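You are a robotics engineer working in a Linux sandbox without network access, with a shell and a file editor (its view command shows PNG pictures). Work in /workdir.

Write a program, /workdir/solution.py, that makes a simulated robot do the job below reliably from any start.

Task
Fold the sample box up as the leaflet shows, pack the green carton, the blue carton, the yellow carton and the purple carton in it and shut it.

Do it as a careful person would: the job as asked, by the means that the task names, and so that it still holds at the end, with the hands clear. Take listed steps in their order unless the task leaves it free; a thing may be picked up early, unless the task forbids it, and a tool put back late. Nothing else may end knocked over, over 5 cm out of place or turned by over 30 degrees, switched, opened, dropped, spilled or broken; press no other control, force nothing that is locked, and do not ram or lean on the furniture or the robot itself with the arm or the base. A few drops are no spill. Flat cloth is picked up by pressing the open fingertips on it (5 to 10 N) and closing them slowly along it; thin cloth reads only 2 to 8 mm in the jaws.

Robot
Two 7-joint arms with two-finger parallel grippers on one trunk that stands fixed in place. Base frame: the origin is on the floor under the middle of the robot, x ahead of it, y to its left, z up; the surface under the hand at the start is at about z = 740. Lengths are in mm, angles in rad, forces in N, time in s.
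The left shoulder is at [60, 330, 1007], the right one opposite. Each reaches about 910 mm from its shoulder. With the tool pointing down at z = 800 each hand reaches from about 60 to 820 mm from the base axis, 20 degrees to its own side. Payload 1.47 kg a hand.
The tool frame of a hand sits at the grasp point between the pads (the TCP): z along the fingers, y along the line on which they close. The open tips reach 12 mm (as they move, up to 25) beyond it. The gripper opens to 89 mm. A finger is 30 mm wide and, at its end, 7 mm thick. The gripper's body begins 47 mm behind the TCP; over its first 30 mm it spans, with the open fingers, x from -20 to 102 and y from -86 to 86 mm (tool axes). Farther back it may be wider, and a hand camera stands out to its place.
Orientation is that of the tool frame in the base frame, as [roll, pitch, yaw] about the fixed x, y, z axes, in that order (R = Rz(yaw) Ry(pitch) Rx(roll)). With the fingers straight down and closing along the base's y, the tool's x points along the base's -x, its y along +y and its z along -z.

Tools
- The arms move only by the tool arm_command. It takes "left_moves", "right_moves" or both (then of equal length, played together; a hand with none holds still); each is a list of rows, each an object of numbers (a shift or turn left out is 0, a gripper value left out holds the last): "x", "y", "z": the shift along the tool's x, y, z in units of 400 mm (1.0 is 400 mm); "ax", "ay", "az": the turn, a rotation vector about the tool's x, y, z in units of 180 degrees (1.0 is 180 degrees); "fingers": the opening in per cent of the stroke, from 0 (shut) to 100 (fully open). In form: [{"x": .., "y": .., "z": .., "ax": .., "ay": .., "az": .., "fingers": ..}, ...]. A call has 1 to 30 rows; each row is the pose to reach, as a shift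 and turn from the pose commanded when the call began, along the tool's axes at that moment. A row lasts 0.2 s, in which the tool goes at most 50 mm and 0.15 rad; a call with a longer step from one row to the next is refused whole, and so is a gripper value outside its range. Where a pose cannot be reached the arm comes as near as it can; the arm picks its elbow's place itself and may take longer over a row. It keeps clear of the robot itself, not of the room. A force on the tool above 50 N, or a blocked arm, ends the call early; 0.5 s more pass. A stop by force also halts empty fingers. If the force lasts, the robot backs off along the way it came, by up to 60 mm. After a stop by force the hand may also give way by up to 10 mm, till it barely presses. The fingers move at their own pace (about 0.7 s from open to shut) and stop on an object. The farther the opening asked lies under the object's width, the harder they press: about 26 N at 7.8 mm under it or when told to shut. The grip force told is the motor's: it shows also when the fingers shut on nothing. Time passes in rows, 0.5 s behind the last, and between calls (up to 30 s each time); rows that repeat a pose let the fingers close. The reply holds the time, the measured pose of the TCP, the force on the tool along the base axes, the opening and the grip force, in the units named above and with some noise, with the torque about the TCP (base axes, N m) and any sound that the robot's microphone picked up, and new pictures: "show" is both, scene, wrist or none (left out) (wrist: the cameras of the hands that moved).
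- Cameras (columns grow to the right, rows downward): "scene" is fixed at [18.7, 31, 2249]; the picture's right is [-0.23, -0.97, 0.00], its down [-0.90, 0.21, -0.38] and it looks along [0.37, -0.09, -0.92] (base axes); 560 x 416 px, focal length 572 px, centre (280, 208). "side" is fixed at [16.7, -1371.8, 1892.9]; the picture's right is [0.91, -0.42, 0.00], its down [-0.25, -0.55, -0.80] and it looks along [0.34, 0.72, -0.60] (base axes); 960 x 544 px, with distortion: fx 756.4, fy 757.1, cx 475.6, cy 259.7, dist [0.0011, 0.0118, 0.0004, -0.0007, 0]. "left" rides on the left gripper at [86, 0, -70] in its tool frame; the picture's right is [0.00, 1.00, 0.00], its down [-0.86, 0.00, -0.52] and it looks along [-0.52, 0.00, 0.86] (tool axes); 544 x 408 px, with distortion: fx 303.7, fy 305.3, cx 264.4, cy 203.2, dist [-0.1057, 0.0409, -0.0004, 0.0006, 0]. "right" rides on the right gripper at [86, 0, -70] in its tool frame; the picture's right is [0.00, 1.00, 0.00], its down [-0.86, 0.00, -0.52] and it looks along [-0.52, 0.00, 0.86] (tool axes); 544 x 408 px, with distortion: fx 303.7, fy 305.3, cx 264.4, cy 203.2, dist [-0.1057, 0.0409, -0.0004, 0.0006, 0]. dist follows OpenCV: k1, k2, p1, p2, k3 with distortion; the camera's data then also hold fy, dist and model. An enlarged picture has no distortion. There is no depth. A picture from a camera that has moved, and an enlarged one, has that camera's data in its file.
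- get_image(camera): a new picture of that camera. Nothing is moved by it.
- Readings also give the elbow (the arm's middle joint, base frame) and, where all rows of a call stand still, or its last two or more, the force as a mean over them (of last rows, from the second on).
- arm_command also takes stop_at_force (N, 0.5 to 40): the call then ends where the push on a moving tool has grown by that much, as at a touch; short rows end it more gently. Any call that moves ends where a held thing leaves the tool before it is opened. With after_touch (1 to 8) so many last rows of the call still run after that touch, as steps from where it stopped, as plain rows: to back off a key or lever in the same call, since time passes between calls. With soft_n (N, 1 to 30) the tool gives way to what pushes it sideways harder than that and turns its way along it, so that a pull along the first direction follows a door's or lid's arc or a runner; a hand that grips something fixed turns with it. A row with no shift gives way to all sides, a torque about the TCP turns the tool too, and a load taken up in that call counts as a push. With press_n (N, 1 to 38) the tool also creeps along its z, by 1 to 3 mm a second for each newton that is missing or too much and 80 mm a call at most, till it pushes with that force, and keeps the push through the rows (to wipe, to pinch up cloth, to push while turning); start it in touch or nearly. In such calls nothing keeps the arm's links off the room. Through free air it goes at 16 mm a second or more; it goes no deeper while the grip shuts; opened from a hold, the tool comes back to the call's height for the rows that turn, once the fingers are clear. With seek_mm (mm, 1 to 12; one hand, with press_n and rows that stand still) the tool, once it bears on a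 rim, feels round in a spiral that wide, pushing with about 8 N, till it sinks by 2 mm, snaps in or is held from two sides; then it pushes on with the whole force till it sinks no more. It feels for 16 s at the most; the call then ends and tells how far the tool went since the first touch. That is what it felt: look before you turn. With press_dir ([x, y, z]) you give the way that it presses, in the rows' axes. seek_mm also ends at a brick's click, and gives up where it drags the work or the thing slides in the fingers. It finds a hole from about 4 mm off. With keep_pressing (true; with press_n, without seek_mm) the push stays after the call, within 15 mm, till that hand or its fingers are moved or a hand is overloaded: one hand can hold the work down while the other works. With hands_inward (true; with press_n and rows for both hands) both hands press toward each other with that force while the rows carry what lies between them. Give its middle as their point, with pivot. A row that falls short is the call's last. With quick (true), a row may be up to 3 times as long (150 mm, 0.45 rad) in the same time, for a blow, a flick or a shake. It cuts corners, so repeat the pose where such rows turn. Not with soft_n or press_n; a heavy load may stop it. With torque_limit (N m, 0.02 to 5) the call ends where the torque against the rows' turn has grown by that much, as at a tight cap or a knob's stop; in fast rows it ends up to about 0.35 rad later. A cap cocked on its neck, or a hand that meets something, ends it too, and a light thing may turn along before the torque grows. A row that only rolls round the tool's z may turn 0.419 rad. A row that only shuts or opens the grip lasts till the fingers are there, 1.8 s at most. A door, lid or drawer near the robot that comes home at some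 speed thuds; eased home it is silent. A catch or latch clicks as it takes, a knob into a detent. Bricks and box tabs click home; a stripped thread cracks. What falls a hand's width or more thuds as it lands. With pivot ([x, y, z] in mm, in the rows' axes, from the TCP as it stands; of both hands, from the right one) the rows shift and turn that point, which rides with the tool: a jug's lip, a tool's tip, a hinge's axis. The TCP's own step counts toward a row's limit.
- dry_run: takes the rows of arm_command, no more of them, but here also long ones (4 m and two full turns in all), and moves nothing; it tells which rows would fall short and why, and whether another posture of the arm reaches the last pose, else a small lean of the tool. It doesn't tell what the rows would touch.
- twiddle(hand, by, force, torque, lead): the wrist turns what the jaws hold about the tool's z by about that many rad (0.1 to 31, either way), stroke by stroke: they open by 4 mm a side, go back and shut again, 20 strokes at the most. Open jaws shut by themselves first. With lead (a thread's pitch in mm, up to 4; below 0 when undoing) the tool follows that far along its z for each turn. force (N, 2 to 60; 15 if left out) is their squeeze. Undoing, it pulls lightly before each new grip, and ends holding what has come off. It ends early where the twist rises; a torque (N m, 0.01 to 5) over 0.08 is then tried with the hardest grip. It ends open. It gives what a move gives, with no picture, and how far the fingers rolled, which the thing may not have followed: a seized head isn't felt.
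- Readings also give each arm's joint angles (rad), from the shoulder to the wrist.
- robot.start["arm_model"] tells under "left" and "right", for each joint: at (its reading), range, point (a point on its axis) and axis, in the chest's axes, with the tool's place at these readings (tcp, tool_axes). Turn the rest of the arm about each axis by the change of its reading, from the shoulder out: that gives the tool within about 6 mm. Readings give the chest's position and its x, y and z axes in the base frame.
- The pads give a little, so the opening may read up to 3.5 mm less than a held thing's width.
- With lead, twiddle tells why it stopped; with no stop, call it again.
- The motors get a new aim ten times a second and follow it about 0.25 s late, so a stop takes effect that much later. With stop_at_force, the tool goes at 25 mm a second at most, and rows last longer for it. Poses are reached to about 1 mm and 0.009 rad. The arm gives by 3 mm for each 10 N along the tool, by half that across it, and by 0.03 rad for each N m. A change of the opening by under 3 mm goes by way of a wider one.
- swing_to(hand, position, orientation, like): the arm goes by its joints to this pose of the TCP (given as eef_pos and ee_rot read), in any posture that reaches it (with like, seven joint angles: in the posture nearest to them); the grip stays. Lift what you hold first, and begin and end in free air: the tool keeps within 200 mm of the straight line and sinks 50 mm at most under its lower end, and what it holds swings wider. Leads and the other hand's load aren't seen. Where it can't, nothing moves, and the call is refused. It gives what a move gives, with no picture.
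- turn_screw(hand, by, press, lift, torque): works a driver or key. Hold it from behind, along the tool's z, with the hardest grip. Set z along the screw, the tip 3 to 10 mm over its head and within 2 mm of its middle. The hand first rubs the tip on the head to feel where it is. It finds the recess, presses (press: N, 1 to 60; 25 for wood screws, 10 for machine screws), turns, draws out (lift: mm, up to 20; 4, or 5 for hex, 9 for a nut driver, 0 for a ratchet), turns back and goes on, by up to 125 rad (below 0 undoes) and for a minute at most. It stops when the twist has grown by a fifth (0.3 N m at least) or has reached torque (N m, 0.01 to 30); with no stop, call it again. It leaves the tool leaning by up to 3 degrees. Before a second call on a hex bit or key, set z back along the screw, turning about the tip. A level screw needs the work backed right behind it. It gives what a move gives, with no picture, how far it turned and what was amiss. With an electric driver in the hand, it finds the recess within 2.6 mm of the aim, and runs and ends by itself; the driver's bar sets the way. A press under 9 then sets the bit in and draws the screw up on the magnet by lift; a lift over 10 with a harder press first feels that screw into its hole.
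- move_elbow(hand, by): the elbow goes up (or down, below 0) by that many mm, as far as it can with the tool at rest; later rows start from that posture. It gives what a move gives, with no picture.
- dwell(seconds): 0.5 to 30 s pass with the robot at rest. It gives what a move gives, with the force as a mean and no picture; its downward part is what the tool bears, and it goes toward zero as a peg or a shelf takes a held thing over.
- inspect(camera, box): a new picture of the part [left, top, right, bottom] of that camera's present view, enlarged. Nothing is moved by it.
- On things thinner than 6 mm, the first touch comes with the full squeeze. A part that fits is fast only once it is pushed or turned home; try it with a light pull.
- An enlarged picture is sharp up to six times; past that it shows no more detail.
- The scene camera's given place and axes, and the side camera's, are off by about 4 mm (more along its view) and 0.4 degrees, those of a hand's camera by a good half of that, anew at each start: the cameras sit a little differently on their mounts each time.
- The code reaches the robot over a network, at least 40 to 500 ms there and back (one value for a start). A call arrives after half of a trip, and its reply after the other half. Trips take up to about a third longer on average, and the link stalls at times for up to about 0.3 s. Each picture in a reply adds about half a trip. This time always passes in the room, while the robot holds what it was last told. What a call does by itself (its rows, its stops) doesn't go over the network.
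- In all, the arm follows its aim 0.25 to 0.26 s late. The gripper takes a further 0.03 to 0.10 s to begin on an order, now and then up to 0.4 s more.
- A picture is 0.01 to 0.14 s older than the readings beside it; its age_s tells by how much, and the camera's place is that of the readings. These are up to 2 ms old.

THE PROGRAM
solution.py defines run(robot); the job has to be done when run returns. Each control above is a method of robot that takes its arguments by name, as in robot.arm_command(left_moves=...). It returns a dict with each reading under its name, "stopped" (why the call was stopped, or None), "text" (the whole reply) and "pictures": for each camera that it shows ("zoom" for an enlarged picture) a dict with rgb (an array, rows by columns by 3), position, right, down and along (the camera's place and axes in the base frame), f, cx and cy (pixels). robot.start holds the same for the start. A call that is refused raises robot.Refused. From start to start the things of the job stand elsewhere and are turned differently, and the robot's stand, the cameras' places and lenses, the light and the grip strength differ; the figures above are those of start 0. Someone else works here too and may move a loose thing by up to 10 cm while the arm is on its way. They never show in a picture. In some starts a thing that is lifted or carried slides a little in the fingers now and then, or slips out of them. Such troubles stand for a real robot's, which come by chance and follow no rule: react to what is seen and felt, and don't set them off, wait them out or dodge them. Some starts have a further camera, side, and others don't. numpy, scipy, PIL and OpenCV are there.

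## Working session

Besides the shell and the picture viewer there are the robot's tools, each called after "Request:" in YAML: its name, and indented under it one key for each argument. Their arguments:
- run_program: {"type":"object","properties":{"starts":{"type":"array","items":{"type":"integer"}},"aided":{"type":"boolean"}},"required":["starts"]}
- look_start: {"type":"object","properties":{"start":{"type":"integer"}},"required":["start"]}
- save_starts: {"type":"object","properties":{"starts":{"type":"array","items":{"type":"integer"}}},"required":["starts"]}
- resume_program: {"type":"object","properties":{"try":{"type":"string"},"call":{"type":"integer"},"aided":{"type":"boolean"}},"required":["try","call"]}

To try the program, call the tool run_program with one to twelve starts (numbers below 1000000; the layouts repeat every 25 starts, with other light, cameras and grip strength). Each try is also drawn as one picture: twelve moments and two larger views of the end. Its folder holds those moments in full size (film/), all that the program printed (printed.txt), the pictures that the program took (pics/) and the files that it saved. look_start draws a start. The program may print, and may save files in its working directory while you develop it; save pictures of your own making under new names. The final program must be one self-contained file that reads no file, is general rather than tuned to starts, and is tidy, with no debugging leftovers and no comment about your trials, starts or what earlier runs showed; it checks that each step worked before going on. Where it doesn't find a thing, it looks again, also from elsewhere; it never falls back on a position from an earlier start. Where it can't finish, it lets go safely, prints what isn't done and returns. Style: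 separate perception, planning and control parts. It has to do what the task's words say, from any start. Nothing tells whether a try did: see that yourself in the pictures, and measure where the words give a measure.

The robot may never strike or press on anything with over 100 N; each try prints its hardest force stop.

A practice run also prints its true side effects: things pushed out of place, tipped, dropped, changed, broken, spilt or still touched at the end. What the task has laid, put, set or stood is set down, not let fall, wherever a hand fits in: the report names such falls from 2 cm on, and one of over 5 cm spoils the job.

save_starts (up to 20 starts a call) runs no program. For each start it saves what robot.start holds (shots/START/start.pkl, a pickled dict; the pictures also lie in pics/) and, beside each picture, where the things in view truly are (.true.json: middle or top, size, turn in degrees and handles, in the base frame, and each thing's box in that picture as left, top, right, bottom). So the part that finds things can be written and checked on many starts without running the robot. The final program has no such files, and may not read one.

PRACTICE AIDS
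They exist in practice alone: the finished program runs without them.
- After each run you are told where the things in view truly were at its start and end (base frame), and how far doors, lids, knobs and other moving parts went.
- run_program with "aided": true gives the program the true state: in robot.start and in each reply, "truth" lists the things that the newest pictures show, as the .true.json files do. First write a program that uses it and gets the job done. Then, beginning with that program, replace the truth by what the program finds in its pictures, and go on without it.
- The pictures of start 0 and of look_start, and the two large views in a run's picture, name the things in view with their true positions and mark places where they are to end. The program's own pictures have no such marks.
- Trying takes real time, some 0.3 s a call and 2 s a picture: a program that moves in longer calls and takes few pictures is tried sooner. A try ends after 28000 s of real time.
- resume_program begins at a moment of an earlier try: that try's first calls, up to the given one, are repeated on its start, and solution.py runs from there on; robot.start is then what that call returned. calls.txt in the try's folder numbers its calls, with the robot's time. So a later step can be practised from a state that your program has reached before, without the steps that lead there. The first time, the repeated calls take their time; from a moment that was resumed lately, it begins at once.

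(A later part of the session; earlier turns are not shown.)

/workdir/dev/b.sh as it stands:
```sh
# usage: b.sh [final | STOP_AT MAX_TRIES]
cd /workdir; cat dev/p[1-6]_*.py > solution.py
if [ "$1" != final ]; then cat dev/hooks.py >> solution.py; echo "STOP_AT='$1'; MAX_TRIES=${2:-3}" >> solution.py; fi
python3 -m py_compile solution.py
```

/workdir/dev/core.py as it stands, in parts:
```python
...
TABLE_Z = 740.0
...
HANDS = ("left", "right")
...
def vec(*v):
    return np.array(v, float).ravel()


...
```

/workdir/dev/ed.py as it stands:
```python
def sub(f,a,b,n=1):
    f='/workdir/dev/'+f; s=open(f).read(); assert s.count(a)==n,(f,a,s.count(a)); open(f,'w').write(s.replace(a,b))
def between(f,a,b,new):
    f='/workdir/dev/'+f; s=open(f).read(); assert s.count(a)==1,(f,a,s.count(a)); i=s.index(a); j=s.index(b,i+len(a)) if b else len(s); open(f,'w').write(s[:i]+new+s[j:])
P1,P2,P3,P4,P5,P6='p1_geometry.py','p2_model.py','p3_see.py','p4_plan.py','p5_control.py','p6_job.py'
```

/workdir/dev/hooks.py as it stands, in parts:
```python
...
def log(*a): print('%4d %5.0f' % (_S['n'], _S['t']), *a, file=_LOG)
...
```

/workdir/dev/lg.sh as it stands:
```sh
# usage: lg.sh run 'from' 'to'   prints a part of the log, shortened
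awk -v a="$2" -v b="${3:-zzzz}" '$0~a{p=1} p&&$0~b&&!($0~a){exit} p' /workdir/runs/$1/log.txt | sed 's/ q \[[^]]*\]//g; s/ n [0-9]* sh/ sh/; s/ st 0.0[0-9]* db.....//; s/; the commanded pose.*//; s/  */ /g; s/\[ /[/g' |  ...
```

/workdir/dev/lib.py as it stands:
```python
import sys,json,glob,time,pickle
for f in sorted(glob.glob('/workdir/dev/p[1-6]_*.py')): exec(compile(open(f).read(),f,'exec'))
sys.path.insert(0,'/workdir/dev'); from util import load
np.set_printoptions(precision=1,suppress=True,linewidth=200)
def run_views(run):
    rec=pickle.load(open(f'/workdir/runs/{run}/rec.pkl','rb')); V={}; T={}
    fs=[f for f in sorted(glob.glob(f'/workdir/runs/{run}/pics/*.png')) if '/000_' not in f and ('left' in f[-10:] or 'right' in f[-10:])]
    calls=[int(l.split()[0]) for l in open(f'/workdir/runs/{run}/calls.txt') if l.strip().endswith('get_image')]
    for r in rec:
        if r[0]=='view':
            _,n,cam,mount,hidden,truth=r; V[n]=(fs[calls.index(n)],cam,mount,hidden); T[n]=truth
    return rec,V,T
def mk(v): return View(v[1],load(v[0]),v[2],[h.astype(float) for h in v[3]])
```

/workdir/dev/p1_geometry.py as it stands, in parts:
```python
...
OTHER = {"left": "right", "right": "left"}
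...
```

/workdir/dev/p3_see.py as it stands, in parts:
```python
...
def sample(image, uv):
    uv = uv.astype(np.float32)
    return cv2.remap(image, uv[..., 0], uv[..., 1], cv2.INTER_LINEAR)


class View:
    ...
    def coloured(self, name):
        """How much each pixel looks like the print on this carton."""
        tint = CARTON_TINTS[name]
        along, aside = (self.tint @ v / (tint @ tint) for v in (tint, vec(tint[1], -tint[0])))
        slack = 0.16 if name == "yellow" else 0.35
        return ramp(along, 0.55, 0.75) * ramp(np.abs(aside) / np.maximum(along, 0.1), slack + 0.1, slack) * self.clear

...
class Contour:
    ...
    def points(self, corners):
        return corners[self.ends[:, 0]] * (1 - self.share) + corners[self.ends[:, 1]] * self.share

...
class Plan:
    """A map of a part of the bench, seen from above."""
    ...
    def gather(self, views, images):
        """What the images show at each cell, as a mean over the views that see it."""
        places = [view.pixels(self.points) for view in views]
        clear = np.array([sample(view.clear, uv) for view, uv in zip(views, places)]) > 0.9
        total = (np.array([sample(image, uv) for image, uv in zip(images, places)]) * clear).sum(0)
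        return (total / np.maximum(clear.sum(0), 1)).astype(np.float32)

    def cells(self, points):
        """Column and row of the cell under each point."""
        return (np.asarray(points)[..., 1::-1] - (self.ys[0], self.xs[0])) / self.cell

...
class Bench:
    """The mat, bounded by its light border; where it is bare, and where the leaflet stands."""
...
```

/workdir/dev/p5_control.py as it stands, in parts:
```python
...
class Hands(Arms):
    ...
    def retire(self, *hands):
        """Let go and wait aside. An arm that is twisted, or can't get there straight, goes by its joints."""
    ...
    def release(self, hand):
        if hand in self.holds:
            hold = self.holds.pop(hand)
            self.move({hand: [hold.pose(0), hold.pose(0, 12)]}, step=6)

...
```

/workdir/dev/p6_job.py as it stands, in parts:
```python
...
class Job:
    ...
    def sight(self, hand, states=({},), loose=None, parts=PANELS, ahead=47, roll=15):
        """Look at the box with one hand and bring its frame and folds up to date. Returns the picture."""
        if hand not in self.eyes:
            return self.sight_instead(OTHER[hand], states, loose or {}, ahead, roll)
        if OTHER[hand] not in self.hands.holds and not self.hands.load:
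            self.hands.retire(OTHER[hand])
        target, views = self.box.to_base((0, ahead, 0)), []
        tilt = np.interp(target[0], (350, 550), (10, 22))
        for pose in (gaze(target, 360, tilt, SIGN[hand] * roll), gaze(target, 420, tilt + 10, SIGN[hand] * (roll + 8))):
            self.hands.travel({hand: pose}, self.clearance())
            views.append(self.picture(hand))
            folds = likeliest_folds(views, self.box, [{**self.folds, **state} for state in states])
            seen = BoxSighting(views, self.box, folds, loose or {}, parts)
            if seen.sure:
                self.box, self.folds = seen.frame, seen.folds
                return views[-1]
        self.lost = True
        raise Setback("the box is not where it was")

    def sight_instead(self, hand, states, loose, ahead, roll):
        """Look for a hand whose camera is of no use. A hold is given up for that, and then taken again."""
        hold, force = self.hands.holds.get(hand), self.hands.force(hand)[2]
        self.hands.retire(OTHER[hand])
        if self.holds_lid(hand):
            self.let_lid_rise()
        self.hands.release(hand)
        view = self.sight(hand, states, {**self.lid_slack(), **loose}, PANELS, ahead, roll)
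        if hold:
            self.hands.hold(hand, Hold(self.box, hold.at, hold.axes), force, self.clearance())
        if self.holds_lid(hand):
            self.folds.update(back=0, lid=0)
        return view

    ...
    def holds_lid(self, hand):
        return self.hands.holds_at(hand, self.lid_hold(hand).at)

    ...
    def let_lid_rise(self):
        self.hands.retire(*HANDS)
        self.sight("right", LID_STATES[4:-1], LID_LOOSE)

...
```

```bash
cd /workdir; grep -B7 -A1 "SETBACK" runs/082_start317/log.txt | cut -c1-240; echo; W=170 sh dev/lg.sh 082_start105 'STEP take_stock' 'STEP lay_out' | grep -v ' \. '; echo; W=150 sh dev/lg.sh 082_start105 'STEP fold_back' 'STEP fold_flap' | grep "SEE\|STEP\|pry_lid\|pinch"; for s in 317 105; do echo; grep -h "PICK" runs/082_start$s/log.txt | cut -c1-130; python3 - <<E
import re,numpy as np
e=np.array([[float(x) for x in m.split()] for m in re.findall(r'SEE ok.*err \[([^\]]*)\]',open('runs/082_start$s/log.txt').read())]); print(len(e),e.mean(0).round(1),e.std(0).round(1),abs(e).max(0))
E
done
```

```text
 203   422 SEE ok at 409 -20 -89.6 moved [ 1.   0.1 -0.1] err [-0.1 -0.6 -0. ] n 100 sh 0.74 st 0.000 db 0.24 
 203   422 STEP fold_front  0
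 204   424   . fold_front/bear  L tip [-34.   19.4   3. ] F [-2.5 -4.9 36.9] w 0.0 g 21 q [ 0.3 -0.3 -0.3]
 205   428   . raise_front/travel  (l F [-1.9 -4.7 36.2]) R tip [  44.1 -116.8   42.9] F [ 0.1 -0.1  0.5] w 56.0 g 0 q [0.1 2.7 3.1]
 206   430   . raise_front/travel  (l F [-3.4 -4.1 36.3]) R tip [  46.1 -114.8   22. ] F [ 0.5 -0.1  0. ] w 56.0 g 0 q [0.  3.1 3.1]
 207   431   . fold_front/raise_front  (l F [-3.4 -5.2 35.6]) R tip [  46.3 -114.7   19.3] F [0.4 0.8 0.7] w 56.0 g 0 q [0.  3.1 3.1]
 207   431   ! right hand out of reach, approached as far as the arm can: row 2 (row 2: joint 3, 7 at its end (1 is at the shoulder); short by 5.0 mm and 0.017 rad)
 207   431 SETBACK a hand could not reach its place
 208   433   . back_off/release  L tip [-35.2  17.5  14.5] F [ 0.3 -0.3 -0.6] w 0.0 g 21 q [ 0.3 -0.3 -0.2]

 0 0 STEP take_stock 0
 17 23 SEE ok at 638 69 124.6 moved [2.2 1.4 -1.4] err [1.4 1.6 -0.2] sh 0.96 
 17 23 BENCH front 396.4 left 440 right -374 back 862
 17 23 FIND green ('772 256 48', array([-1.8, 0.2, -0.8]), (750.0, 0))
 17 23 FIND blue None
 17 23 FIND yellow ('612 -333 86', array([-2.7, -1.5, -0.2]), (750.0, 0))
 17 23 FIND purple ('717 -237 10', array([-2.4, -2.8, -1.5]), (750.0, 0))
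 17 23 NOT DONE take_stock 
 17 23 STEP take_stock 1
 25 33 SEE ok at 638 69 124.6 moved [2.2 1.1 -1.4] err [1.4 1.4 -0.4] sh 0.94 
 25 33 BENCH front 396.6 left 441 right -374 back 862
 25 33 FIND green ('773 256 48', array([-1.5, -0.4, -1.2]), (750.0, 0))
 25 33 FIND blue None
 25 33 FIND yellow ('612 -332 85', array([-2.8, -0.6, -0.7]), (750.0, 0))
 25 33 FIND purple ('717 -236 10', array([-2.2, -1.5, -1. ]), (750.0, 0))
 25 33 NOT DONE take_stock 
 34 47 FIND green ('772 255 48', array([-1.7, -0.7, -1.1]), (750.0, 0))
 34 47 FIND blue ('488 218 172', array([-2.2, -0.5, -0. ]), (750.0, 0))
 34 47 FIND yellow ('613 -331 86', array([-1.8, -0.1, -0.3]), (750.0, 0))
 34 47 FIND purple ('718 -235 11', array([-1.2, -1.2, 0.3]), (750.0, 0))
 34 47 STEP take_stock 2
 42 56 SEE ok at 638 69 124.7 moved [2.1 1.1 -1.3] err [1.5 1.5 -0.3] sh 0.95 
 42 56 BENCH front 396.6 left 440 right -374 back 854
 42 56 FIND green ('772 256 48', array([-1.9, -0.3, -1.1]), (750.0, 0))
 42 56 FIND blue ('488 219 172', array([-2.1, 0.5, 0.4]), (750.0, 0))
 42 56 FIND yellow ('611 -331 85', array([-3.6, -0.1, -0.9]), (750.0, 0))
 42 56 FIND purple ('717 -236 11', array([-1.8, -1.7, -0.3]), (750.0, 0))
 42 56 BENCH front 396.6 left 440 right -374 back 854

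 228 449 STEP fold_back 0
 236 465 SEE ok at 487 -24 270.7 moved [0.3 -0.4 0.1] err [0.1 -1.2 0.3] sh 0.89 wt=92/88 iw=86/91 bw=-0/? lid=-0/?
 241 478 . pry_lid/travel (l F [-5.3 -4.7 28.9]) R tip [118. 174.6 42.5] F [-0.6 0.1 0.2] w 49.6 g 0
 242 480 . pry_lid/travel (l F [-5.9 -4.4 29.4]) R tip [122. 175.7 8.6] F [-0.1 -0.3 -0.8] w 49.6 g 0
 243 483 . pry_lid/push_edge (l F [-4. -5.4 29.4]) R tip [123.7 161.4 3.1] F [3.5 9.3 1.7] w 51.6 g 6
 244 487 . fold_back/pry_lid (l F [-3.6 -4.8 28.3]) R tip [121.3 44.9 117.3] F [-0.8 -0.7 0. ] w 49.5 g 0
 245 490 . fold_back/pry_lid (l F [-4.3 -3.9 29. ]) R tip [193.7 135.4 86.7] F [-0.7 0.5 0.3] w 49.5 g 0
 249 499 SEE ok at 485 -26 269.4 moved [-1.9 -1.9 -1.3] err [1. -1.8 0.1] sh 0.90 wt=92/88 iw=86/91 bw=1/? lid=-2/?
 253 508 STEP fold_back 1
 254 512 . pry_lid/travel (l F [-3.4 -3.3 29.4]) R tip [121.4 173.6 42.9] F [0.1 0.7 0.5] w 49.7 g 0
 255 515 . pry_lid/travel (l F [-3.4 -2.1 28.9]) R tip [119.4 173.6 9.7] F [-0.1 0.2 -0.1] w 49.7 g 0
 256 518 . pry_lid/push_edge (l F [-3.8 -3.3 30. ]) R tip [122.7 162.7 3. ] F [2.4 8.4 0.9] w 51.2 g 5
 257 522 . fold_back/pry_lid (l F [-2.8 -3. 29.1]) R tip [122.1 49.6 120.3] F [2.1 1.8 5.3] w 50.4 g 1
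 258 524 . fold_back/pry_lid (l F [-2.6 -3.7 29.3]) R tip [194.6 139.6 85.8] F [-0.5 0.2 0.2] w 49.6 g 0
 262 533 SEE ok at 484 -27 268.3 moved [-1.1 -1.7 -1.2] err [0.7 -1.8 -0. ] sh 0.89 wt=92/87 iw=86/91 bw=16/? lid=24/?
 269 552 . raise_back/pinch (l F [-5.1 -6.3 30.6]) R tip [68.2 67.2 124.2] F [1.2 3.9 2.6] w 4.0 g 26
 273 561 . raise_back/pinch (l F [-3.1 -3.7 28.9]) R tip [71.4 62.6 132.2] F [1. 3.4 1.2] w 3.8 g 25

  30    47 PICK green left 70.0 ('438 212 158', array([1.4, 4.7, 0.7]), (750.0, 0))
  50    85 PICK blue left 70.0 ('613 134 33', array([ 2.7,  1.4, -0.6]), (750.0, 0))
  61   107 PICK yellow right 70.0 ('620 -316 50', array([ 0.4,  1.2, -0.3]), (750.0, 0))
  82   148 PICK purple left 70.0 ('659 7 35', array([ 2.7, -0.1, -1.1]), (750.0, 0))
 355   771 PICK green left 70.0 ('440 231 90', array([ 0.2,  1.9, -0.3]), (750.0, 0))
 383   828 PICK blue left 70.0 ('611 188 90', array([-0.4,  1.4,  0.3]), (750.0, 0))
 400   861 PICK yellow right 70.0 ('631 -333 90', array([-0.4, -0. , -0.2]), (750.0, 0))
 425   906 PICK purple left 70.0 ('697 51 1', array([-0.1,  0.8, -0.3]), (750.0, 0))
32 [-0.6 -0.4 -0.1] [0.5 1.  0.2] [1.4 2.7 0.5]

  44    61 PICK blue left 70.0 ('488 221 171', array([-1.5,  2.3, -0.9]), (750.0, 0))
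  65    98 PICK purple right 70.0 ('717 -237 9', array([-2.3, -2.7, -1.7]), (750.0, 0))
 336   710 PICK green left 70.0 ('773 255 48', array([-1. , -0.7, -0.5]), (750.0, 0))
 350   733 PICK blue left 70.0 ('490 239 90', array([-0.2, -0.5, -0.2]), (750.0, 0))
 377   781 PICK yellow right 70.0 ('613 -332 85', array([-1.7, -0.5, -0.5]), (750.0, 0))
 405   830 PICK purple right 70.0 ('721 -251 0', array([-1.3, -1.2,  0.2]), (750.0, 0))
 436   874 PICK purple right 70.0 ('459 -235 176', array([-2.3, -1.8,  0.9]), (750.0, 0))
33 [ 0.5 -1.1  0.1] [0.7 1.  0.3] [2.  2.4 1.3]
```

```bash
cd /workdir; cat > /tmp/t.py <<'E'
exec(open('/workdir/dev/lib.py').read())
rec,V,T=run_views('082_start105')
ns=[n for n in V if 9<n<=17]; print(ns,[V[n][0][-14:] for n in ns])
views=[mk(V[n]) for n in ns]; b=Bench(views)
name='blue'
plan = Plan((b.front - 20, b.right - 70), (b.front + 540, b.left + 20), 3.0, TABLE_Z + 14)
colour = plan.gather(views, [view.coloured(name) for view in views])
g=cv2.GaussianBlur(colour, (0, 0), 7)
_, amount, _, (j, i) = cv2.minMaxLoc(g); print(amount,plan.points[i,j], 'at true', sample(g,plan.cells(vec(490,219,0))[None,None]))
from PIL import Image
W=Image.new('RGB',(408*4,306*2))
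for k,(n,v) in enumerate(zip(ns,views)):
    W.paste(Image.open(V[n][0]).resize((408,306)),(408*k,0)); W.paste(Image.fromarray((255*v.coloured(name)[24:-24,24:-24]).astype(np.uint8)).resize((408,306)),(408*k,306))
W.save('/tmp/s.png')
E
python3 /tmp/t.py
```

```text
[11, 13, 15, 17] ['s/013_left.png', 's/015_left.png', 's/018_left.png', 's/020_left.png']
0.019403066486120224 [490.4 186.  754. ] at true [[0.]]
```

View /tmp/s.png

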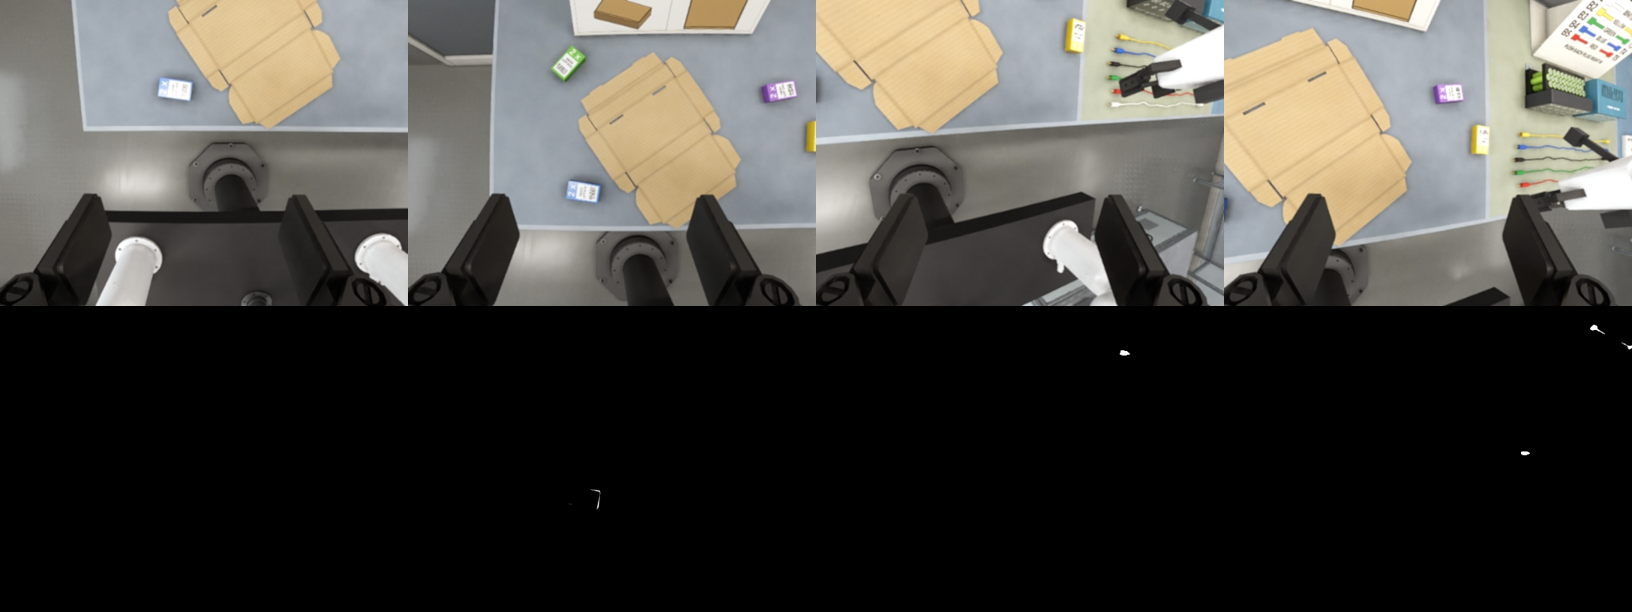

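```bash
cd /workdir; python3 - <<'E'
exec(open('/workdir/dev/ed.py').read())
sub(P6,'''        self.hands.retire(OTHER[hand])
        if self.holds_lid(hand):
            self.let_lid_rise()
        self.hands.release(hand)
''','''        if self.holds_lid(hand):
            self.let_lid_rise()
        self.hands.retire(*HANDS)
''')
E
grep -v "arm_command$\|get_image$\|dwell$\|swing_to$" runs/075_start318/calls.txt | head; python3 - <<'E'
def seq(r): return [(l.split()[0],float(l.split()[1]),l.split()[3][0]) for l in open(f'/workdir/runs/{r}/calls.txt')]
for r in ('075_start318','078_start318'):
    s=seq(r); out=[];n=0
    for c,t,k in s:
        if k=='a': n+=1
        else: out.append(f'{n}{k}' + (f'[{c}]' if k!='g' else '')); n=0
    print(r,' '.join(out))
E
grep STEP runs/078_start318/log.txt | awk '{printf "%s:%s_%s ",$1,$4,$5}'
```

```text
075_start318 0s[1] 0s[2] 1g 0g 1g 0g 2g 10g 10g 8g 8g 2g 1g 1g 2g 1g 1g 6g 10g 0g 1g 0g 6g 10g 0g 1g 0g 6g 5d[122] 2g 7g 5d[139] 2g 13g 3s[160] 5g 13g 8g 15g 7g 6g 8g 19g 6d[256] 2g 6g 5d[272] 2g 3s[279] 1s[281] 1g 2g 6g 2g 4g 1g 6g 2g 4g 2g 9g 0g 1g 0g 2g 6g 2g 4g 1g 6g 2g 4g 3g 16d[391] 4g 2s[399]
078_start318 0s[1] 0s[2] 1g 0g 1g 0g 2g 10g 10g 8g 8g 2g 1g 1g 2g 1g 1g 6g 5d[78] 2g 7g 5d[95] 2g 13g 7g 13g 8g 16g 7g 6g 19g 6d[202] 2g 6g 5d[218] 2g 3s[225] 1s[227] 1g 2g 6g 2g 4g 1g 10g 0g 1g 0g 2g 11g 0g 1g 0g 2g 6g 2g 4g 2g 6g 2g 4g 1g 6g 2g 4g 3g 16d[357] 4g 2s[365]
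0:take_stock_0 8:lay_out_0 65:fold_side_right 81:fold_side_left 98:fold_ears_left 112:fold_ears_right 134:fold_front_0 160:fold_back_0 192:fold_flap_0 195:fold_wing_right 205:fold_wing_left 221:pack_green 247:pack_blue 264:pack_blue 283:pack_blue 301:pack_yellow 319:pack_purple 336:shut_0 
```

```bash
cd /workdir; sed -n 70,80p runs/075_start318/calls.txt | tr '\n' ';'; echo; W=170 sh dev/lg.sh 078_start318 'STEP fold_side right' 'STEP fold_side left' | head -14; grep -h "pry/push_edge" runs/078_start318/log.txt | cut -c1-200; cat > solution.py <<'E'
def run(robot):
    print(robot.start['text'][:1300])
E
```

```text
70 146.7 s arm_command;71 149.2 s arm_command;72 149.3 s get_image;73 151.7 s arm_command;74 153.8 s arm_command;75 156.4 s arm_command;76 157.7 s arm_command;77 158.7 s arm_command;78 160.8 s arm_command;79 161.8 s arm_command;80 164.1 s arm_command;
 65 134 STEP fold_side right 0
 66 138 . hold_floor/retire R tip [308.8 38.9 188.2] F [-0.2 -0.5 0.5] w 88.6 g 0
 67 141 . hold/travel L tip [-33.9 1.4 43.2] F [-0.2 -1.3 1.6] w 0.1 g 23
 68 143 . hold/travel L tip [-34.2 -1.1 14.4] F [0.4 0.6 0.2] w 0.1 g 23
 69 145 . hold_floor/hold L tip [-34.5 0.5 3.2] F [0.1 -2.8 16.2] w 0.1 g 22
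 70 146 . hold/bear L tip [-34.5 0.5 3. ] F [0.5 -3.7 26.1] w 0.1 g 23
 71 149 . sight/travel (l F [0.5 -4. 25.7]) R tip [66.1 13.1 243.8] F [0.6 0.8 0.1] w 88.6 g 0
 72 149 SEE ok at 444 -21 270.6 moved [-0.2 -0.1 -0. ] err [0.2 -0.6 0.3] sh 0.94 
 73 151 . pry/travel (l F [0.7 -3.3 24.9]) R tip [126.6 0.7 43.5] F [0.4 0.2 -0.1] w 44.4 g 0
 74 153 . pry/travel (l F [1.2 -3.5 25. ]) R tip [128.5 -0.6 9.8] F [-0.1 0.7 0.4] w 44.4 g 0
 75 156 . pry/push_edge (l F [-1.4 -3.2 26.3]) R tip [115.7 0.3 2.7] F [13.7 1.5 4.8] w 47.3 g 7
 76 161 . fold_up/pry (l F [-1.8 -3.6 26.6]) R tip [113.2 -0.7 29.2] F [-0.2 -0.6 -0.6] w 44.3 g 0
 77 167 . fold_up/fold_over (l F [-2.2 -2.5 24.7]) R tip [58.4 0.8 16.9] F [9.4 -6.4 19.1] w 48.3 g 7
 78 173 . fold_over/wait dwell (l F [-1.5 -2.3 26.2]) (r F [4.7 -3.4 11.5])
  75   156   . pry/push_edge  (l F [-1.4 -3.2 26.3]) R tip [115.7   0.3   2.7] F [13.7  1.5  4.8] w 47.3 g 7 q [0.3 0.6 0.6]
  92   202   . pry/push_edge  L tip [-116.3    1.     2.8] F [-14.2   1.1   1.2] w 47.5 g 6 q [ 0.3 -0.3  0.3] (r F [ 4.4 -2.5 23.5])
 199   450   . pry/push_edge  (l F [-2.8 -6.4 29.1]) R tip [104.3 155.1   2.7] F [12.3 -2.2  2.6] w 47.1 g 7 q [-0.7  2.5 -0. ]
 215   494   . pry/push_edge  L tip [-105.3  155.6    2.8] F [-12.4  -5.5   3.9] w 47.5 g 7 q [ 0.7 -0.5  0. ] (r F [ 0.4 -3.9 29.7])
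```

Request:
resume_program:
  try: "075_start318"
  call: 75
  aided: true

```text
start 318: the program ran to its end; ended at 156 s after 0 calls; force stops 1, the hardest at 50 N; side effects: sb box is still touched; picture: runs/083_start318/film.png
truly, at the start (base frame, mm): sample box middle [596.0, -17.0, 742.0], turned 156.0 degrees; green carton middle [435.0, 176.0, 750.0], turned -142.0 degrees; sample box inside top [596.0, -19.0, 743.0], turned 156.0 degrees; blue carton middle [686.0, 222.0, 750.0], turned -162.0 degrees; yellow carton middle [435.0, -269.0, 750.0], turned 127.0 degrees; purple carton middle [534.0, -332.0, 750.0], turned 180.0 degrees; sample box inner wall middle [645.0, 90.0, 742.0], turned to 0.0 degrees (shut 90.0, open 0.0); sample box right front ear middle [515.0, 104.0, 742.0], turned to -0.0 degrees (shut 90.0, open 0.0); sample box wall top middle [636.0, 72.0, 742.0], turned to 0.0 degrees (shut 90.0, open 0.0); sample box front wall middle [628.0, 53.0, 742.0], turned to -0.0 degrees (shut 90.0, open 0.0); sample box right side middle [483.0, 34.0, 742.0], turned to -0.0 degrees (shut 90.0, open 0.0); sample box right lid wing middle [430.0, -108.0, 742.0], turned to 0.0 degrees (shut 90.0, open 0.0); sample box left front ear middle [741.0, 2.0, 742.0], turned to -0.0 degrees (shut 90.0, open 0.0); sample box right back ear middle [452.0, -36.0, 742.0], turned to 0.0 degrees (shut 90.0, open 0.0); sample box lid flap middle [508.0, -214.0, 742.0], turned to -0.0 degrees (shut 90.0, open 0.0); sample box lid middle [535.0, -153.0, 742.0], turned to 0.0 degrees (shut 90.0, open 0.0)
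truly, at the end (base frame, mm): sample box middle [446.0, -17.0, 741.0], turned -90.0 degrees; green carton middle [430.0, 230.0, 750.0], turned -90.0 degrees; sample box inside top [448.0, -17.0, 743.0], turned -90.0 degrees; blue carton middle [686.0, 222.0, 750.0], turned -162.0 degrees; yellow carton middle [421.0, -268.0, 750.0], turned 90.0 degrees; purple carton middle [534.0, -332.0, 750.0], turned 180.0 degrees; sample box right side middle [447.0, -142.0, 742.0], turned to 0.1 degrees (shut 90.0, open 0.0); sample box right back ear middle [523.0, -141.0, 742.0], turned to 0.3 degrees (shut 90.0, open 0.0); sample box right front ear middle [370.0, -142.0, 742.0], turned to 0.1 degrees (shut 90.0, open 0.0); sample box left side middle [446.0, 107.0, 742.0], turned to 0.1 degrees (shut 90.0, open 0.0); sample box front wall middle [369.0, -18.0, 742.0], turned to 0.1 degrees (shut 90.0, open 0.0); sample box back wall middle [523.0, -17.0, 741.0], turned to 0.0 degrees (shut 90.0, open 0.0); sample box wall top middle [348.0, -18.0, 742.0], turned to -0.0 degrees (shut 90.0, open 0.0); sample box left front ear middle [369.0, 106.0, 742.0], turned to 0.1 degrees (shut 90.0, open 0.0); sample box left back ear middle [522.0, 107.0, 742.0], turned to 0.3 degrees (shut 90.0, open 0.0); sample box inner wall middle [328.0, -18.0, 742.0], turned to 0.0 degrees (shut 90.0, open 0.0)
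truly, parts that move: sample box inner wall turns from 90 (shut) to 0 (open) degrees: 0 at the start, 0 to 0 on the way, 0 at the end; sample box right front ear turns from 90 (shut) to 0 (open) degrees: -0 at the start, -0 to 0.1 on the way, 0.1 at the end; sample box wall top turns from 90 (shut) to 0 (open) degrees: 0 at the start, 0 to 0 on the way, -0 at the end; sample box front wall turns from 90 (shut) to 0 (open) degrees: -0 at the start, -0 to 0.1 on the way, 0.1 at the end; sample box right side turns from 90 (shut) to 0 (open) degrees: -0 at the start, -0 to 0.1 on the way, 0.1 at the end; sample box right lid wing turns from 90 (shut) to 0 (open) degrees: 0 at the start, 0 to 0 on the way, 0 at the end; sample box left front ear turns from 90 (shut) to 0 (open) degrees: -0 at the start, -0 to 0.1 on the way, 0.1 at the end; sample box right back ear turns from 90 (shut) to 0 (open) degrees: 0 at the start, 0 to 0.3 on the way, 0.3 at the end
time_s: 156.4
left_eef_pos: [444.9, 23.6, 767.2]
left_ee_rot: [2.745, -0.009, 0.007]
left_force: [-1.0, -0.4, 2.8]
left_mean force: [0.89, 0.19, 14.76]
left_ft_torque: [0.0, 0.04, -0.06]
left_width: 0.0
left_grip_force: 0.0
left_joint angles: [0.801, 0.36, -0.173, 2.281, 1.002, 0.44, -0.255]
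left_elbow: [172.0, 228.7, 1263.0]
right_eef_pos: [446.6, -139.3, 766.1]
right_ee_rot: [-3.051, 0.0, 0.002]
right_force: [0.6, -0.5, 1.5]
right_mean force: [-0.1, -10.99, 3.87]
right_ft_torque: [-0.14, 0.02, -0.02]
right_width: 44.7
right_grip_force: 0.0
right_joint angles: [-0.215, 0.298, 0.616, 2.426, -0.201, 0.443, 0.557]
right_elbow: [188.1, -328.5, 1273.3]
right joints allow a turn about the tool's z of: [2.793, -4.189]
chest position: [-0.1, -0.1, 1007.0]
chest axes: [[1.0, 0.0, 0.0], [0.0, 1.0, 0.0], [0.0, 0.0, 1.0]]
stops so far: 1, the hardest at 50 N
stopped in row 11 (left hand): the force on the tool passed its limit at 50 N (the readings are from after the stop); the commanded pose is now the measured one
```

```bash
cd /workdir; sh dev/b.sh '' 8; echo "FORCE_EYES='one'" >> solution.py
```

```text
(no output)
```

Request:
run_program:
  starts: [400,401,402,403,404,406,407,408,410,414,421,323]
  aided: true

```text
start 400: the program ran to its end; ended at 770 s after 358 calls; force stops 0; side effects: none; picture: runs/084_start400/film.png
truly, at the start (base frame, mm): sample box middle [542.0, 40.0, 742.0], turned 166.0 degrees; green carton middle [721.0, 269.0, 750.0], turned -174.0 degrees; sample box inside top [541.0, 38.0, 743.0], turned 166.0 degrees; blue carton middle [690.0, 185.0, 750.0], turned -108.0 degrees; yellow carton middle [402.0, -325.0, 750.0], turned 160.0 degrees; purple carton middle [534.0, -446.0, 750.0], turned 95.0 degrees; sample box lid flap middle [490.0, -169.0, 742.0], turned to -0.0 degrees (shut 90.0, open 0.0); sample box right lid wing middle [394.0, -78.0, 742.0], turned to 0.0 degrees (shut 90.0, open 0.0); sample box lid middle [506.0, -104.0, 742.0], turned to 0.0 degrees (shut 90.0, open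 0.0); sample box back wall middle [523.0, -35.0, 742.0], turned to -0.0 degrees (shut 90.0, open 0.0); sample box right back ear middle [403.0, -4.0, 742.0], turned to 0.0 degrees (shut 90.0, open 0.0); sample box left lid wing middle [616.0, -134.0, 742.0], turned to 0.0 degrees (shut 90.0, open 0.0); sample box left back ear middle [643.0, -64.0, 742.0], turned to 0.0 degrees (shut 90.0, open 0.0); sample box right side middle [421.0, 70.0, 742.0], turned to -0.0 degrees (shut 90.0, open 0.0)
truly, at the end (base frame, mm): sample box middle [440.0, -21.0, 741.0], turned -91.0 degrees; green carton middle [469.0, 27.0, 753.0], turned 179.0 degrees; sample box inside top [441.0, -21.0, 743.0], turned -91.0 degrees; blue carton middle [422.0, 25.0, 753.0], turned 179.0 degrees; yellow carton middle [468.0, -69.0, 753.0], turned 179.0 degrees; purple carton middle [420.0, -66.0, 753.0], turned -1.0 degrees; sample box right side middle [437.0, -127.0, 759.0], turned to 90.8 degrees (shut 90.0, open 0.0); sample box right lid wing middle [442.0, -120.0, 763.0], turned to 100.9 degrees (shut 90.0, open 0.0); sample box right back ear middle [492.0, -108.0, 758.0], turned to 92.7 degrees (shut 90.0, open 0.0); sample box left side middle [442.0, 86.0, 759.0], turned to 91.4 degrees (shut 90.0, open 0.0); sample box left lid wing middle [447.0, 80.0, 763.0], turned to 96.7 degrees (shut 90.0, open 0.0); sample box right front ear middle [382.0, -104.0, 759.0], turned to 89.4 degrees (shut 90.0, open 0.0); green plug middle [477.0, -582.0, 746.0], turned 177.0 degrees; black plug middle [514.0, -582.0, 746.0], turned 177.0 degrees; sample box left back ear middle [498.0, 64.0, 758.0], turned to 89.3 degrees (shut 90.0, open 0.0); blue plug middle [551.0, -594.0, 746.0], turned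 177.0 degrees
truly, parts that move: sample box lid flap turns from 90 (shut) to 0 (open) degrees: -0 at the start, -9.2 to 107.1 on the way, 84.3 at the end; sample box right lid wing turns from 90 (shut) to 0 (open) degrees: 0 at the start, 0 to 171.1 on the way, 100.9 at the end; sample box lid turns from 90 (shut) to 0 (open) degrees: 0 at the start, -0.2 to 94.7 on the way, 94.7 at the end; sample box back wall turns from 90 (shut) to 0 (open) degrees: -0 at the start, -0 to 90.8 on the way, 86.4 at the end; sample box right back ear turns from 90 (shut) to 0 (open) degrees: 0 at the start, -76 to 170.9 on the way, 92.7 at the end; sample box left lid wing turns from 90 (shut) to 0 (open) degrees: 0 at the start, 0 to 165.1 on the way, 96.7 at the end; sample box left back ear turns from 90 (shut) to 0 (open) degrees: 0 at the start, -74.5 to 171.8 on the way, 89.3 at the end; sample box right side turns from 90 (shut) to 0 (open) degrees: -0 at the start, -0 to 159.5 on the way, 90.8 at the end
eyes ('right',)
eyes ('right',)
The box is folded, packed and shut.

start 401: the program ran to its end; ended at 892 s after 418 calls; force stops 0; side effects: none; picture: runs/084_start401/film.png
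truly, at the start (base frame, mm): sample box middle [497.0, -16.0, 742.0], turned -104.0 degrees; green carton middle [589.0, 359.0, 750.0], turned 60.0 degrees; sample box inside top [499.0, -16.0, 743.0], turned -104.0 degrees; blue carton middle [499.0, 359.0, 750.0], turned -24.0 degrees; yellow carton middle [444.0, -201.0, 750.0], turned -6.0 degrees; purple carton middle [636.0, -271.0, 750.0], turned 81.0 degrees; sample box right side middle [467.0, -136.0, 742.0], turned to -0.0 degrees (shut 90.0, open 0.0); sample box right front ear middle [393.0, -118.0, 742.0], turned to -0.0 degrees (shut 90.0, open 0.0); sample box right back ear middle [541.0, -154.0, 742.0], turned to 0.0 degrees (shut 90.0, open 0.0); sample box front wall middle [422.0, 3.0, 742.0], turned to -0.0 degrees (shut 90.0, open 0.0); sample box right lid wing middle [616.0, -163.0, 742.0], turned to 0.0 degrees (shut 90.0, open 0.0); sample box wall top middle [402.0, 8.0, 742.0], turned to 0.0 degrees (shut 90.0, open 0.0); sample box inner wall middle [382.0, 12.0, 742.0], turned to 0.0 degrees (shut 90.0, open 0.0); sample box back wall middle [572.0, -34.0, 742.0], turned to -0.0 degrees (shut 90.0, open 0.0); sample box left front ear middle [452.0, 123.0, 742.0], turned to -0.0 degrees (shut 90.0, open 0.0); sample box lid middle [641.0, -51.0, 742.0], turned to 0.0 degrees (shut 90.0, open 0.0)
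truly, at the end (base frame, mm): sample box middle [444.0, -18.0, 741.0], turned -94.0 degrees; green carton middle [471.0, 26.0, 753.0], turned -4.0 degrees; sample box inside top [446.0, -18.0, 743.0], turned -94.0 degrees; blue carton middle [424.0, 30.0, 753.0], turned -4.0 degrees; yellow carton middle [466.0, -67.0, 753.0], turned -4.0 degrees; purple carton middle [423.0, -64.0, 753.0], turned -4.0 degrees; green plug middle [477.0, -482.0, 746.0], turned 177.0 degrees; black plug middle [514.0, -482.0, 746.0], turned 177.0 degrees; blue plug middle [551.0, -494.0, 746.0], turned 177.0 degrees; red plug middle [440.0, -506.0, 746.0], turned 177.0 degrees; white plug middle [403.0, -494.0, 746.0], turned 177.0 degrees; sample box right side middle [437.0, -124.0, 759.0], turned to 90.1 degrees (shut 90.0, open 0.0); sample box right lid wing middle [442.0, -117.0, 764.0], turned to 101.6 degrees (shut 90.0, open 0.0); yellow plug middle [588.0, -506.0, 746.0], turned 177.0 degrees; sample box right back ear middle [494.0, -108.0, 759.0], turned to 90.2 degrees (shut 90.0, open 0.0); sample box left side middle [452.0, 89.0, 759.0], turned to 90.2 degrees (shut 90.0, open 0.0)
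truly, parts that move: sample box right side turns from 90 (shut) to 0 (open) degrees: -0 at the start, -0 to 159.9 on the way, 90.1 at the end; sample box right front ear turns from 90 (shut) to 0 (open) degrees: -0 at the start, -77.2 to 171.6 on the way, 89.4 at the end; sample box right back ear turns from 90 (shut) to 0 (open) degrees: 0 at the start, -77.1 to 169.7 on the way, 90.2 at the end; sample box front wall turns from 90 (shut) to 0 (open) degrees: -0 at the start, -0 to 91.9 on the way, 89.1 at the end; sample box right lid wing turns from 90 (shut) to 0 (open) degrees: 0 at the start, 0 to 172 on the way, 101.6 at the end; sample box wall top turns from 90 (shut) to 0 (open) degrees: 0 at the start, -0.4 to 98.5 on the way, 88.4 at the end; sample box inner wall turns from 90 (shut) to 0 (open) degrees: 0 at the start, -0.9 to 111.1 on the way, 90.4 at the end; sample box back wall turns from 90 (shut) to 0 (open) degrees: -0 at the start, -0 to 90.7 on the way, 86.4 at the end
eyes ('left',)
eyes ('left',)
 setback the carton is not in the fingers
retry pack green 1 t 663.3
The box is folded, packed and shut.

start 402: the program ran to its end; ended at 1036 s after 437 calls; force stops 0; side effects: none; picture: runs/084_start402/film.png
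truly, at the start (base frame, mm): sample box middle [499.0, 14.0, 742.0], turned -168.0 degrees; green carton middle [355.0, 225.0, 750.0], turned -40.0 degrees; sample box inside top [500.0, 12.0, 743.0], turned -168.0 degrees; blue carton middle [450.0, 253.0, 750.0], turned -64.0 degrees; yellow carton middle [604.0, -256.0, 750.0], turned -156.0 degrees; purple carton middle [437.0, -400.0, 750.0], turned -165.0 degrees; sample box right lid wing middle [418.0, -157.0, 742.0], turned to 0.0 degrees (shut 90.0, open 0.0); sample box right back ear middle [394.0, -86.0, 742.0], turned to 0.0 degrees (shut 90.0, open 0.0); sample box lid flap middle [544.0, -197.0, 742.0], turned to -0.0 degrees (shut 90.0, open 0.0); sample box lid middle [530.0, -131.0, 742.0], turned to 0.0 degrees (shut 90.0, open 0.0); sample box back wall middle [515.0, -61.0, 742.0], turned to -0.0 degrees (shut 90.0, open 0.0); sample box inner wall middle [475.0, 130.0, 742.0], turned to 0.0 degrees (shut 90.0, open 0.0); sample box wall top middle [479.0, 110.0, 742.0], turned to 0.0 degrees (shut 90.0, open 0.0); sample box right side middle [378.0, -12.0, 742.0], turned to -0.0 degrees (shut 90.0, open 0.0); sample box front wall middle [483.0, 89.0, 742.0], turned to -0.0 degrees (shut 90.0, open 0.0); sample box right front ear middle [362.0, 64.0, 742.0], turned to -0.0 degrees (shut 90.0, open 0.0)
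truly, at the end (base frame, mm): sample box middle [361.0, -21.0, 741.0], turned -93.0 degrees; green carton middle [389.0, 24.0, 753.0], turned -3.0 degrees; sample box inside top [363.0, -21.0, 743.0], turned -93.0 degrees; blue carton middle [342.0, 27.0, 753.0], turned 177.0 degrees; yellow carton middle [384.0, -70.0, 753.0], turned 177.0 degrees; purple carton middle [340.0, -67.0, 753.0], turned 178.0 degrees; black plug middle [414.0, -532.0, 746.0], turned 177.0 degrees; blue plug middle [451.0, -544.0, 746.0], turned 177.0 degrees; sample box right back ear middle [412.0, -110.0, 759.0], turned to 91.3 degrees (shut 90.0, open 0.0); yellow plug middle [488.0, -556.0, 746.0], turned 177.0 degrees; sample box right lid wing middle [361.0, -121.0, 763.0], turned to 101.2 degrees (shut 90.0, open 0.0); sample box right side middle [356.0, -127.0, 759.0], turned to 90.2 degrees (shut 90.0, open 0.0); green plug middle [377.0, -532.0, 746.0], turned 177.0 degrees; sample box left side middle [367.0, 85.0, 759.0], turned to 90.2 degrees (shut 90.0, open 0.0); sample box left lid wing middle [372.0, 78.0, 763.0], turned to 101.4 degrees (shut 90.0, open 0.0); sample box left back ear middle [422.0, 62.0, 759.0], turned to 89.2 degrees (shut 90.0, open 0.0)
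truly, parts that move: sample box right lid wing turns from 90 (shut) to 0 (open) degrees: 0 at the start, 0 to 171 on the way, 101.2 at the end; sample box right back ear turns from 90 (shut) to 0 (open) degrees: 0 at the start, -76.8 to 170.2 on the way, 91.3 at the end; sample box lid flap turns from 90 (shut) to 0 (open) degrees: -0 at the start, -12.5 to 112.8 on the way, 84.5 at the end; sample box lid turns from 90 (shut) to 0 (open) degrees: 0 at the start, -0.1 to 94.5 on the way, 94.5 at the end; sample box back wall turns from 90 (shut) to 0 (open) degrees: -0 at the start, -0 to 90.7 on the way, 86.5 at the end; sample box inner wall turns from 90 (shut) to 0 (open) degrees: 0 at the start, 0 to 110.7 on the way, 90.7 at the end; sample box wall top turns from 90 (shut) to 0 (open) degrees: 0 at the start, 0 to 98.5 on the way, 88.2 at the end; sample box right side turns from 90 (shut) to 0 (open) degrees: -0 at the start, -0 to 159.8 on the way, 90.2 at the end
eyes ('left',)
eyes ('left',)
The box is folded, packed and shut.

start 403: the program ran to its end; ended at 981 s after 409 calls; force stops 0; side effects: none; picture: runs/084_start403/film.png
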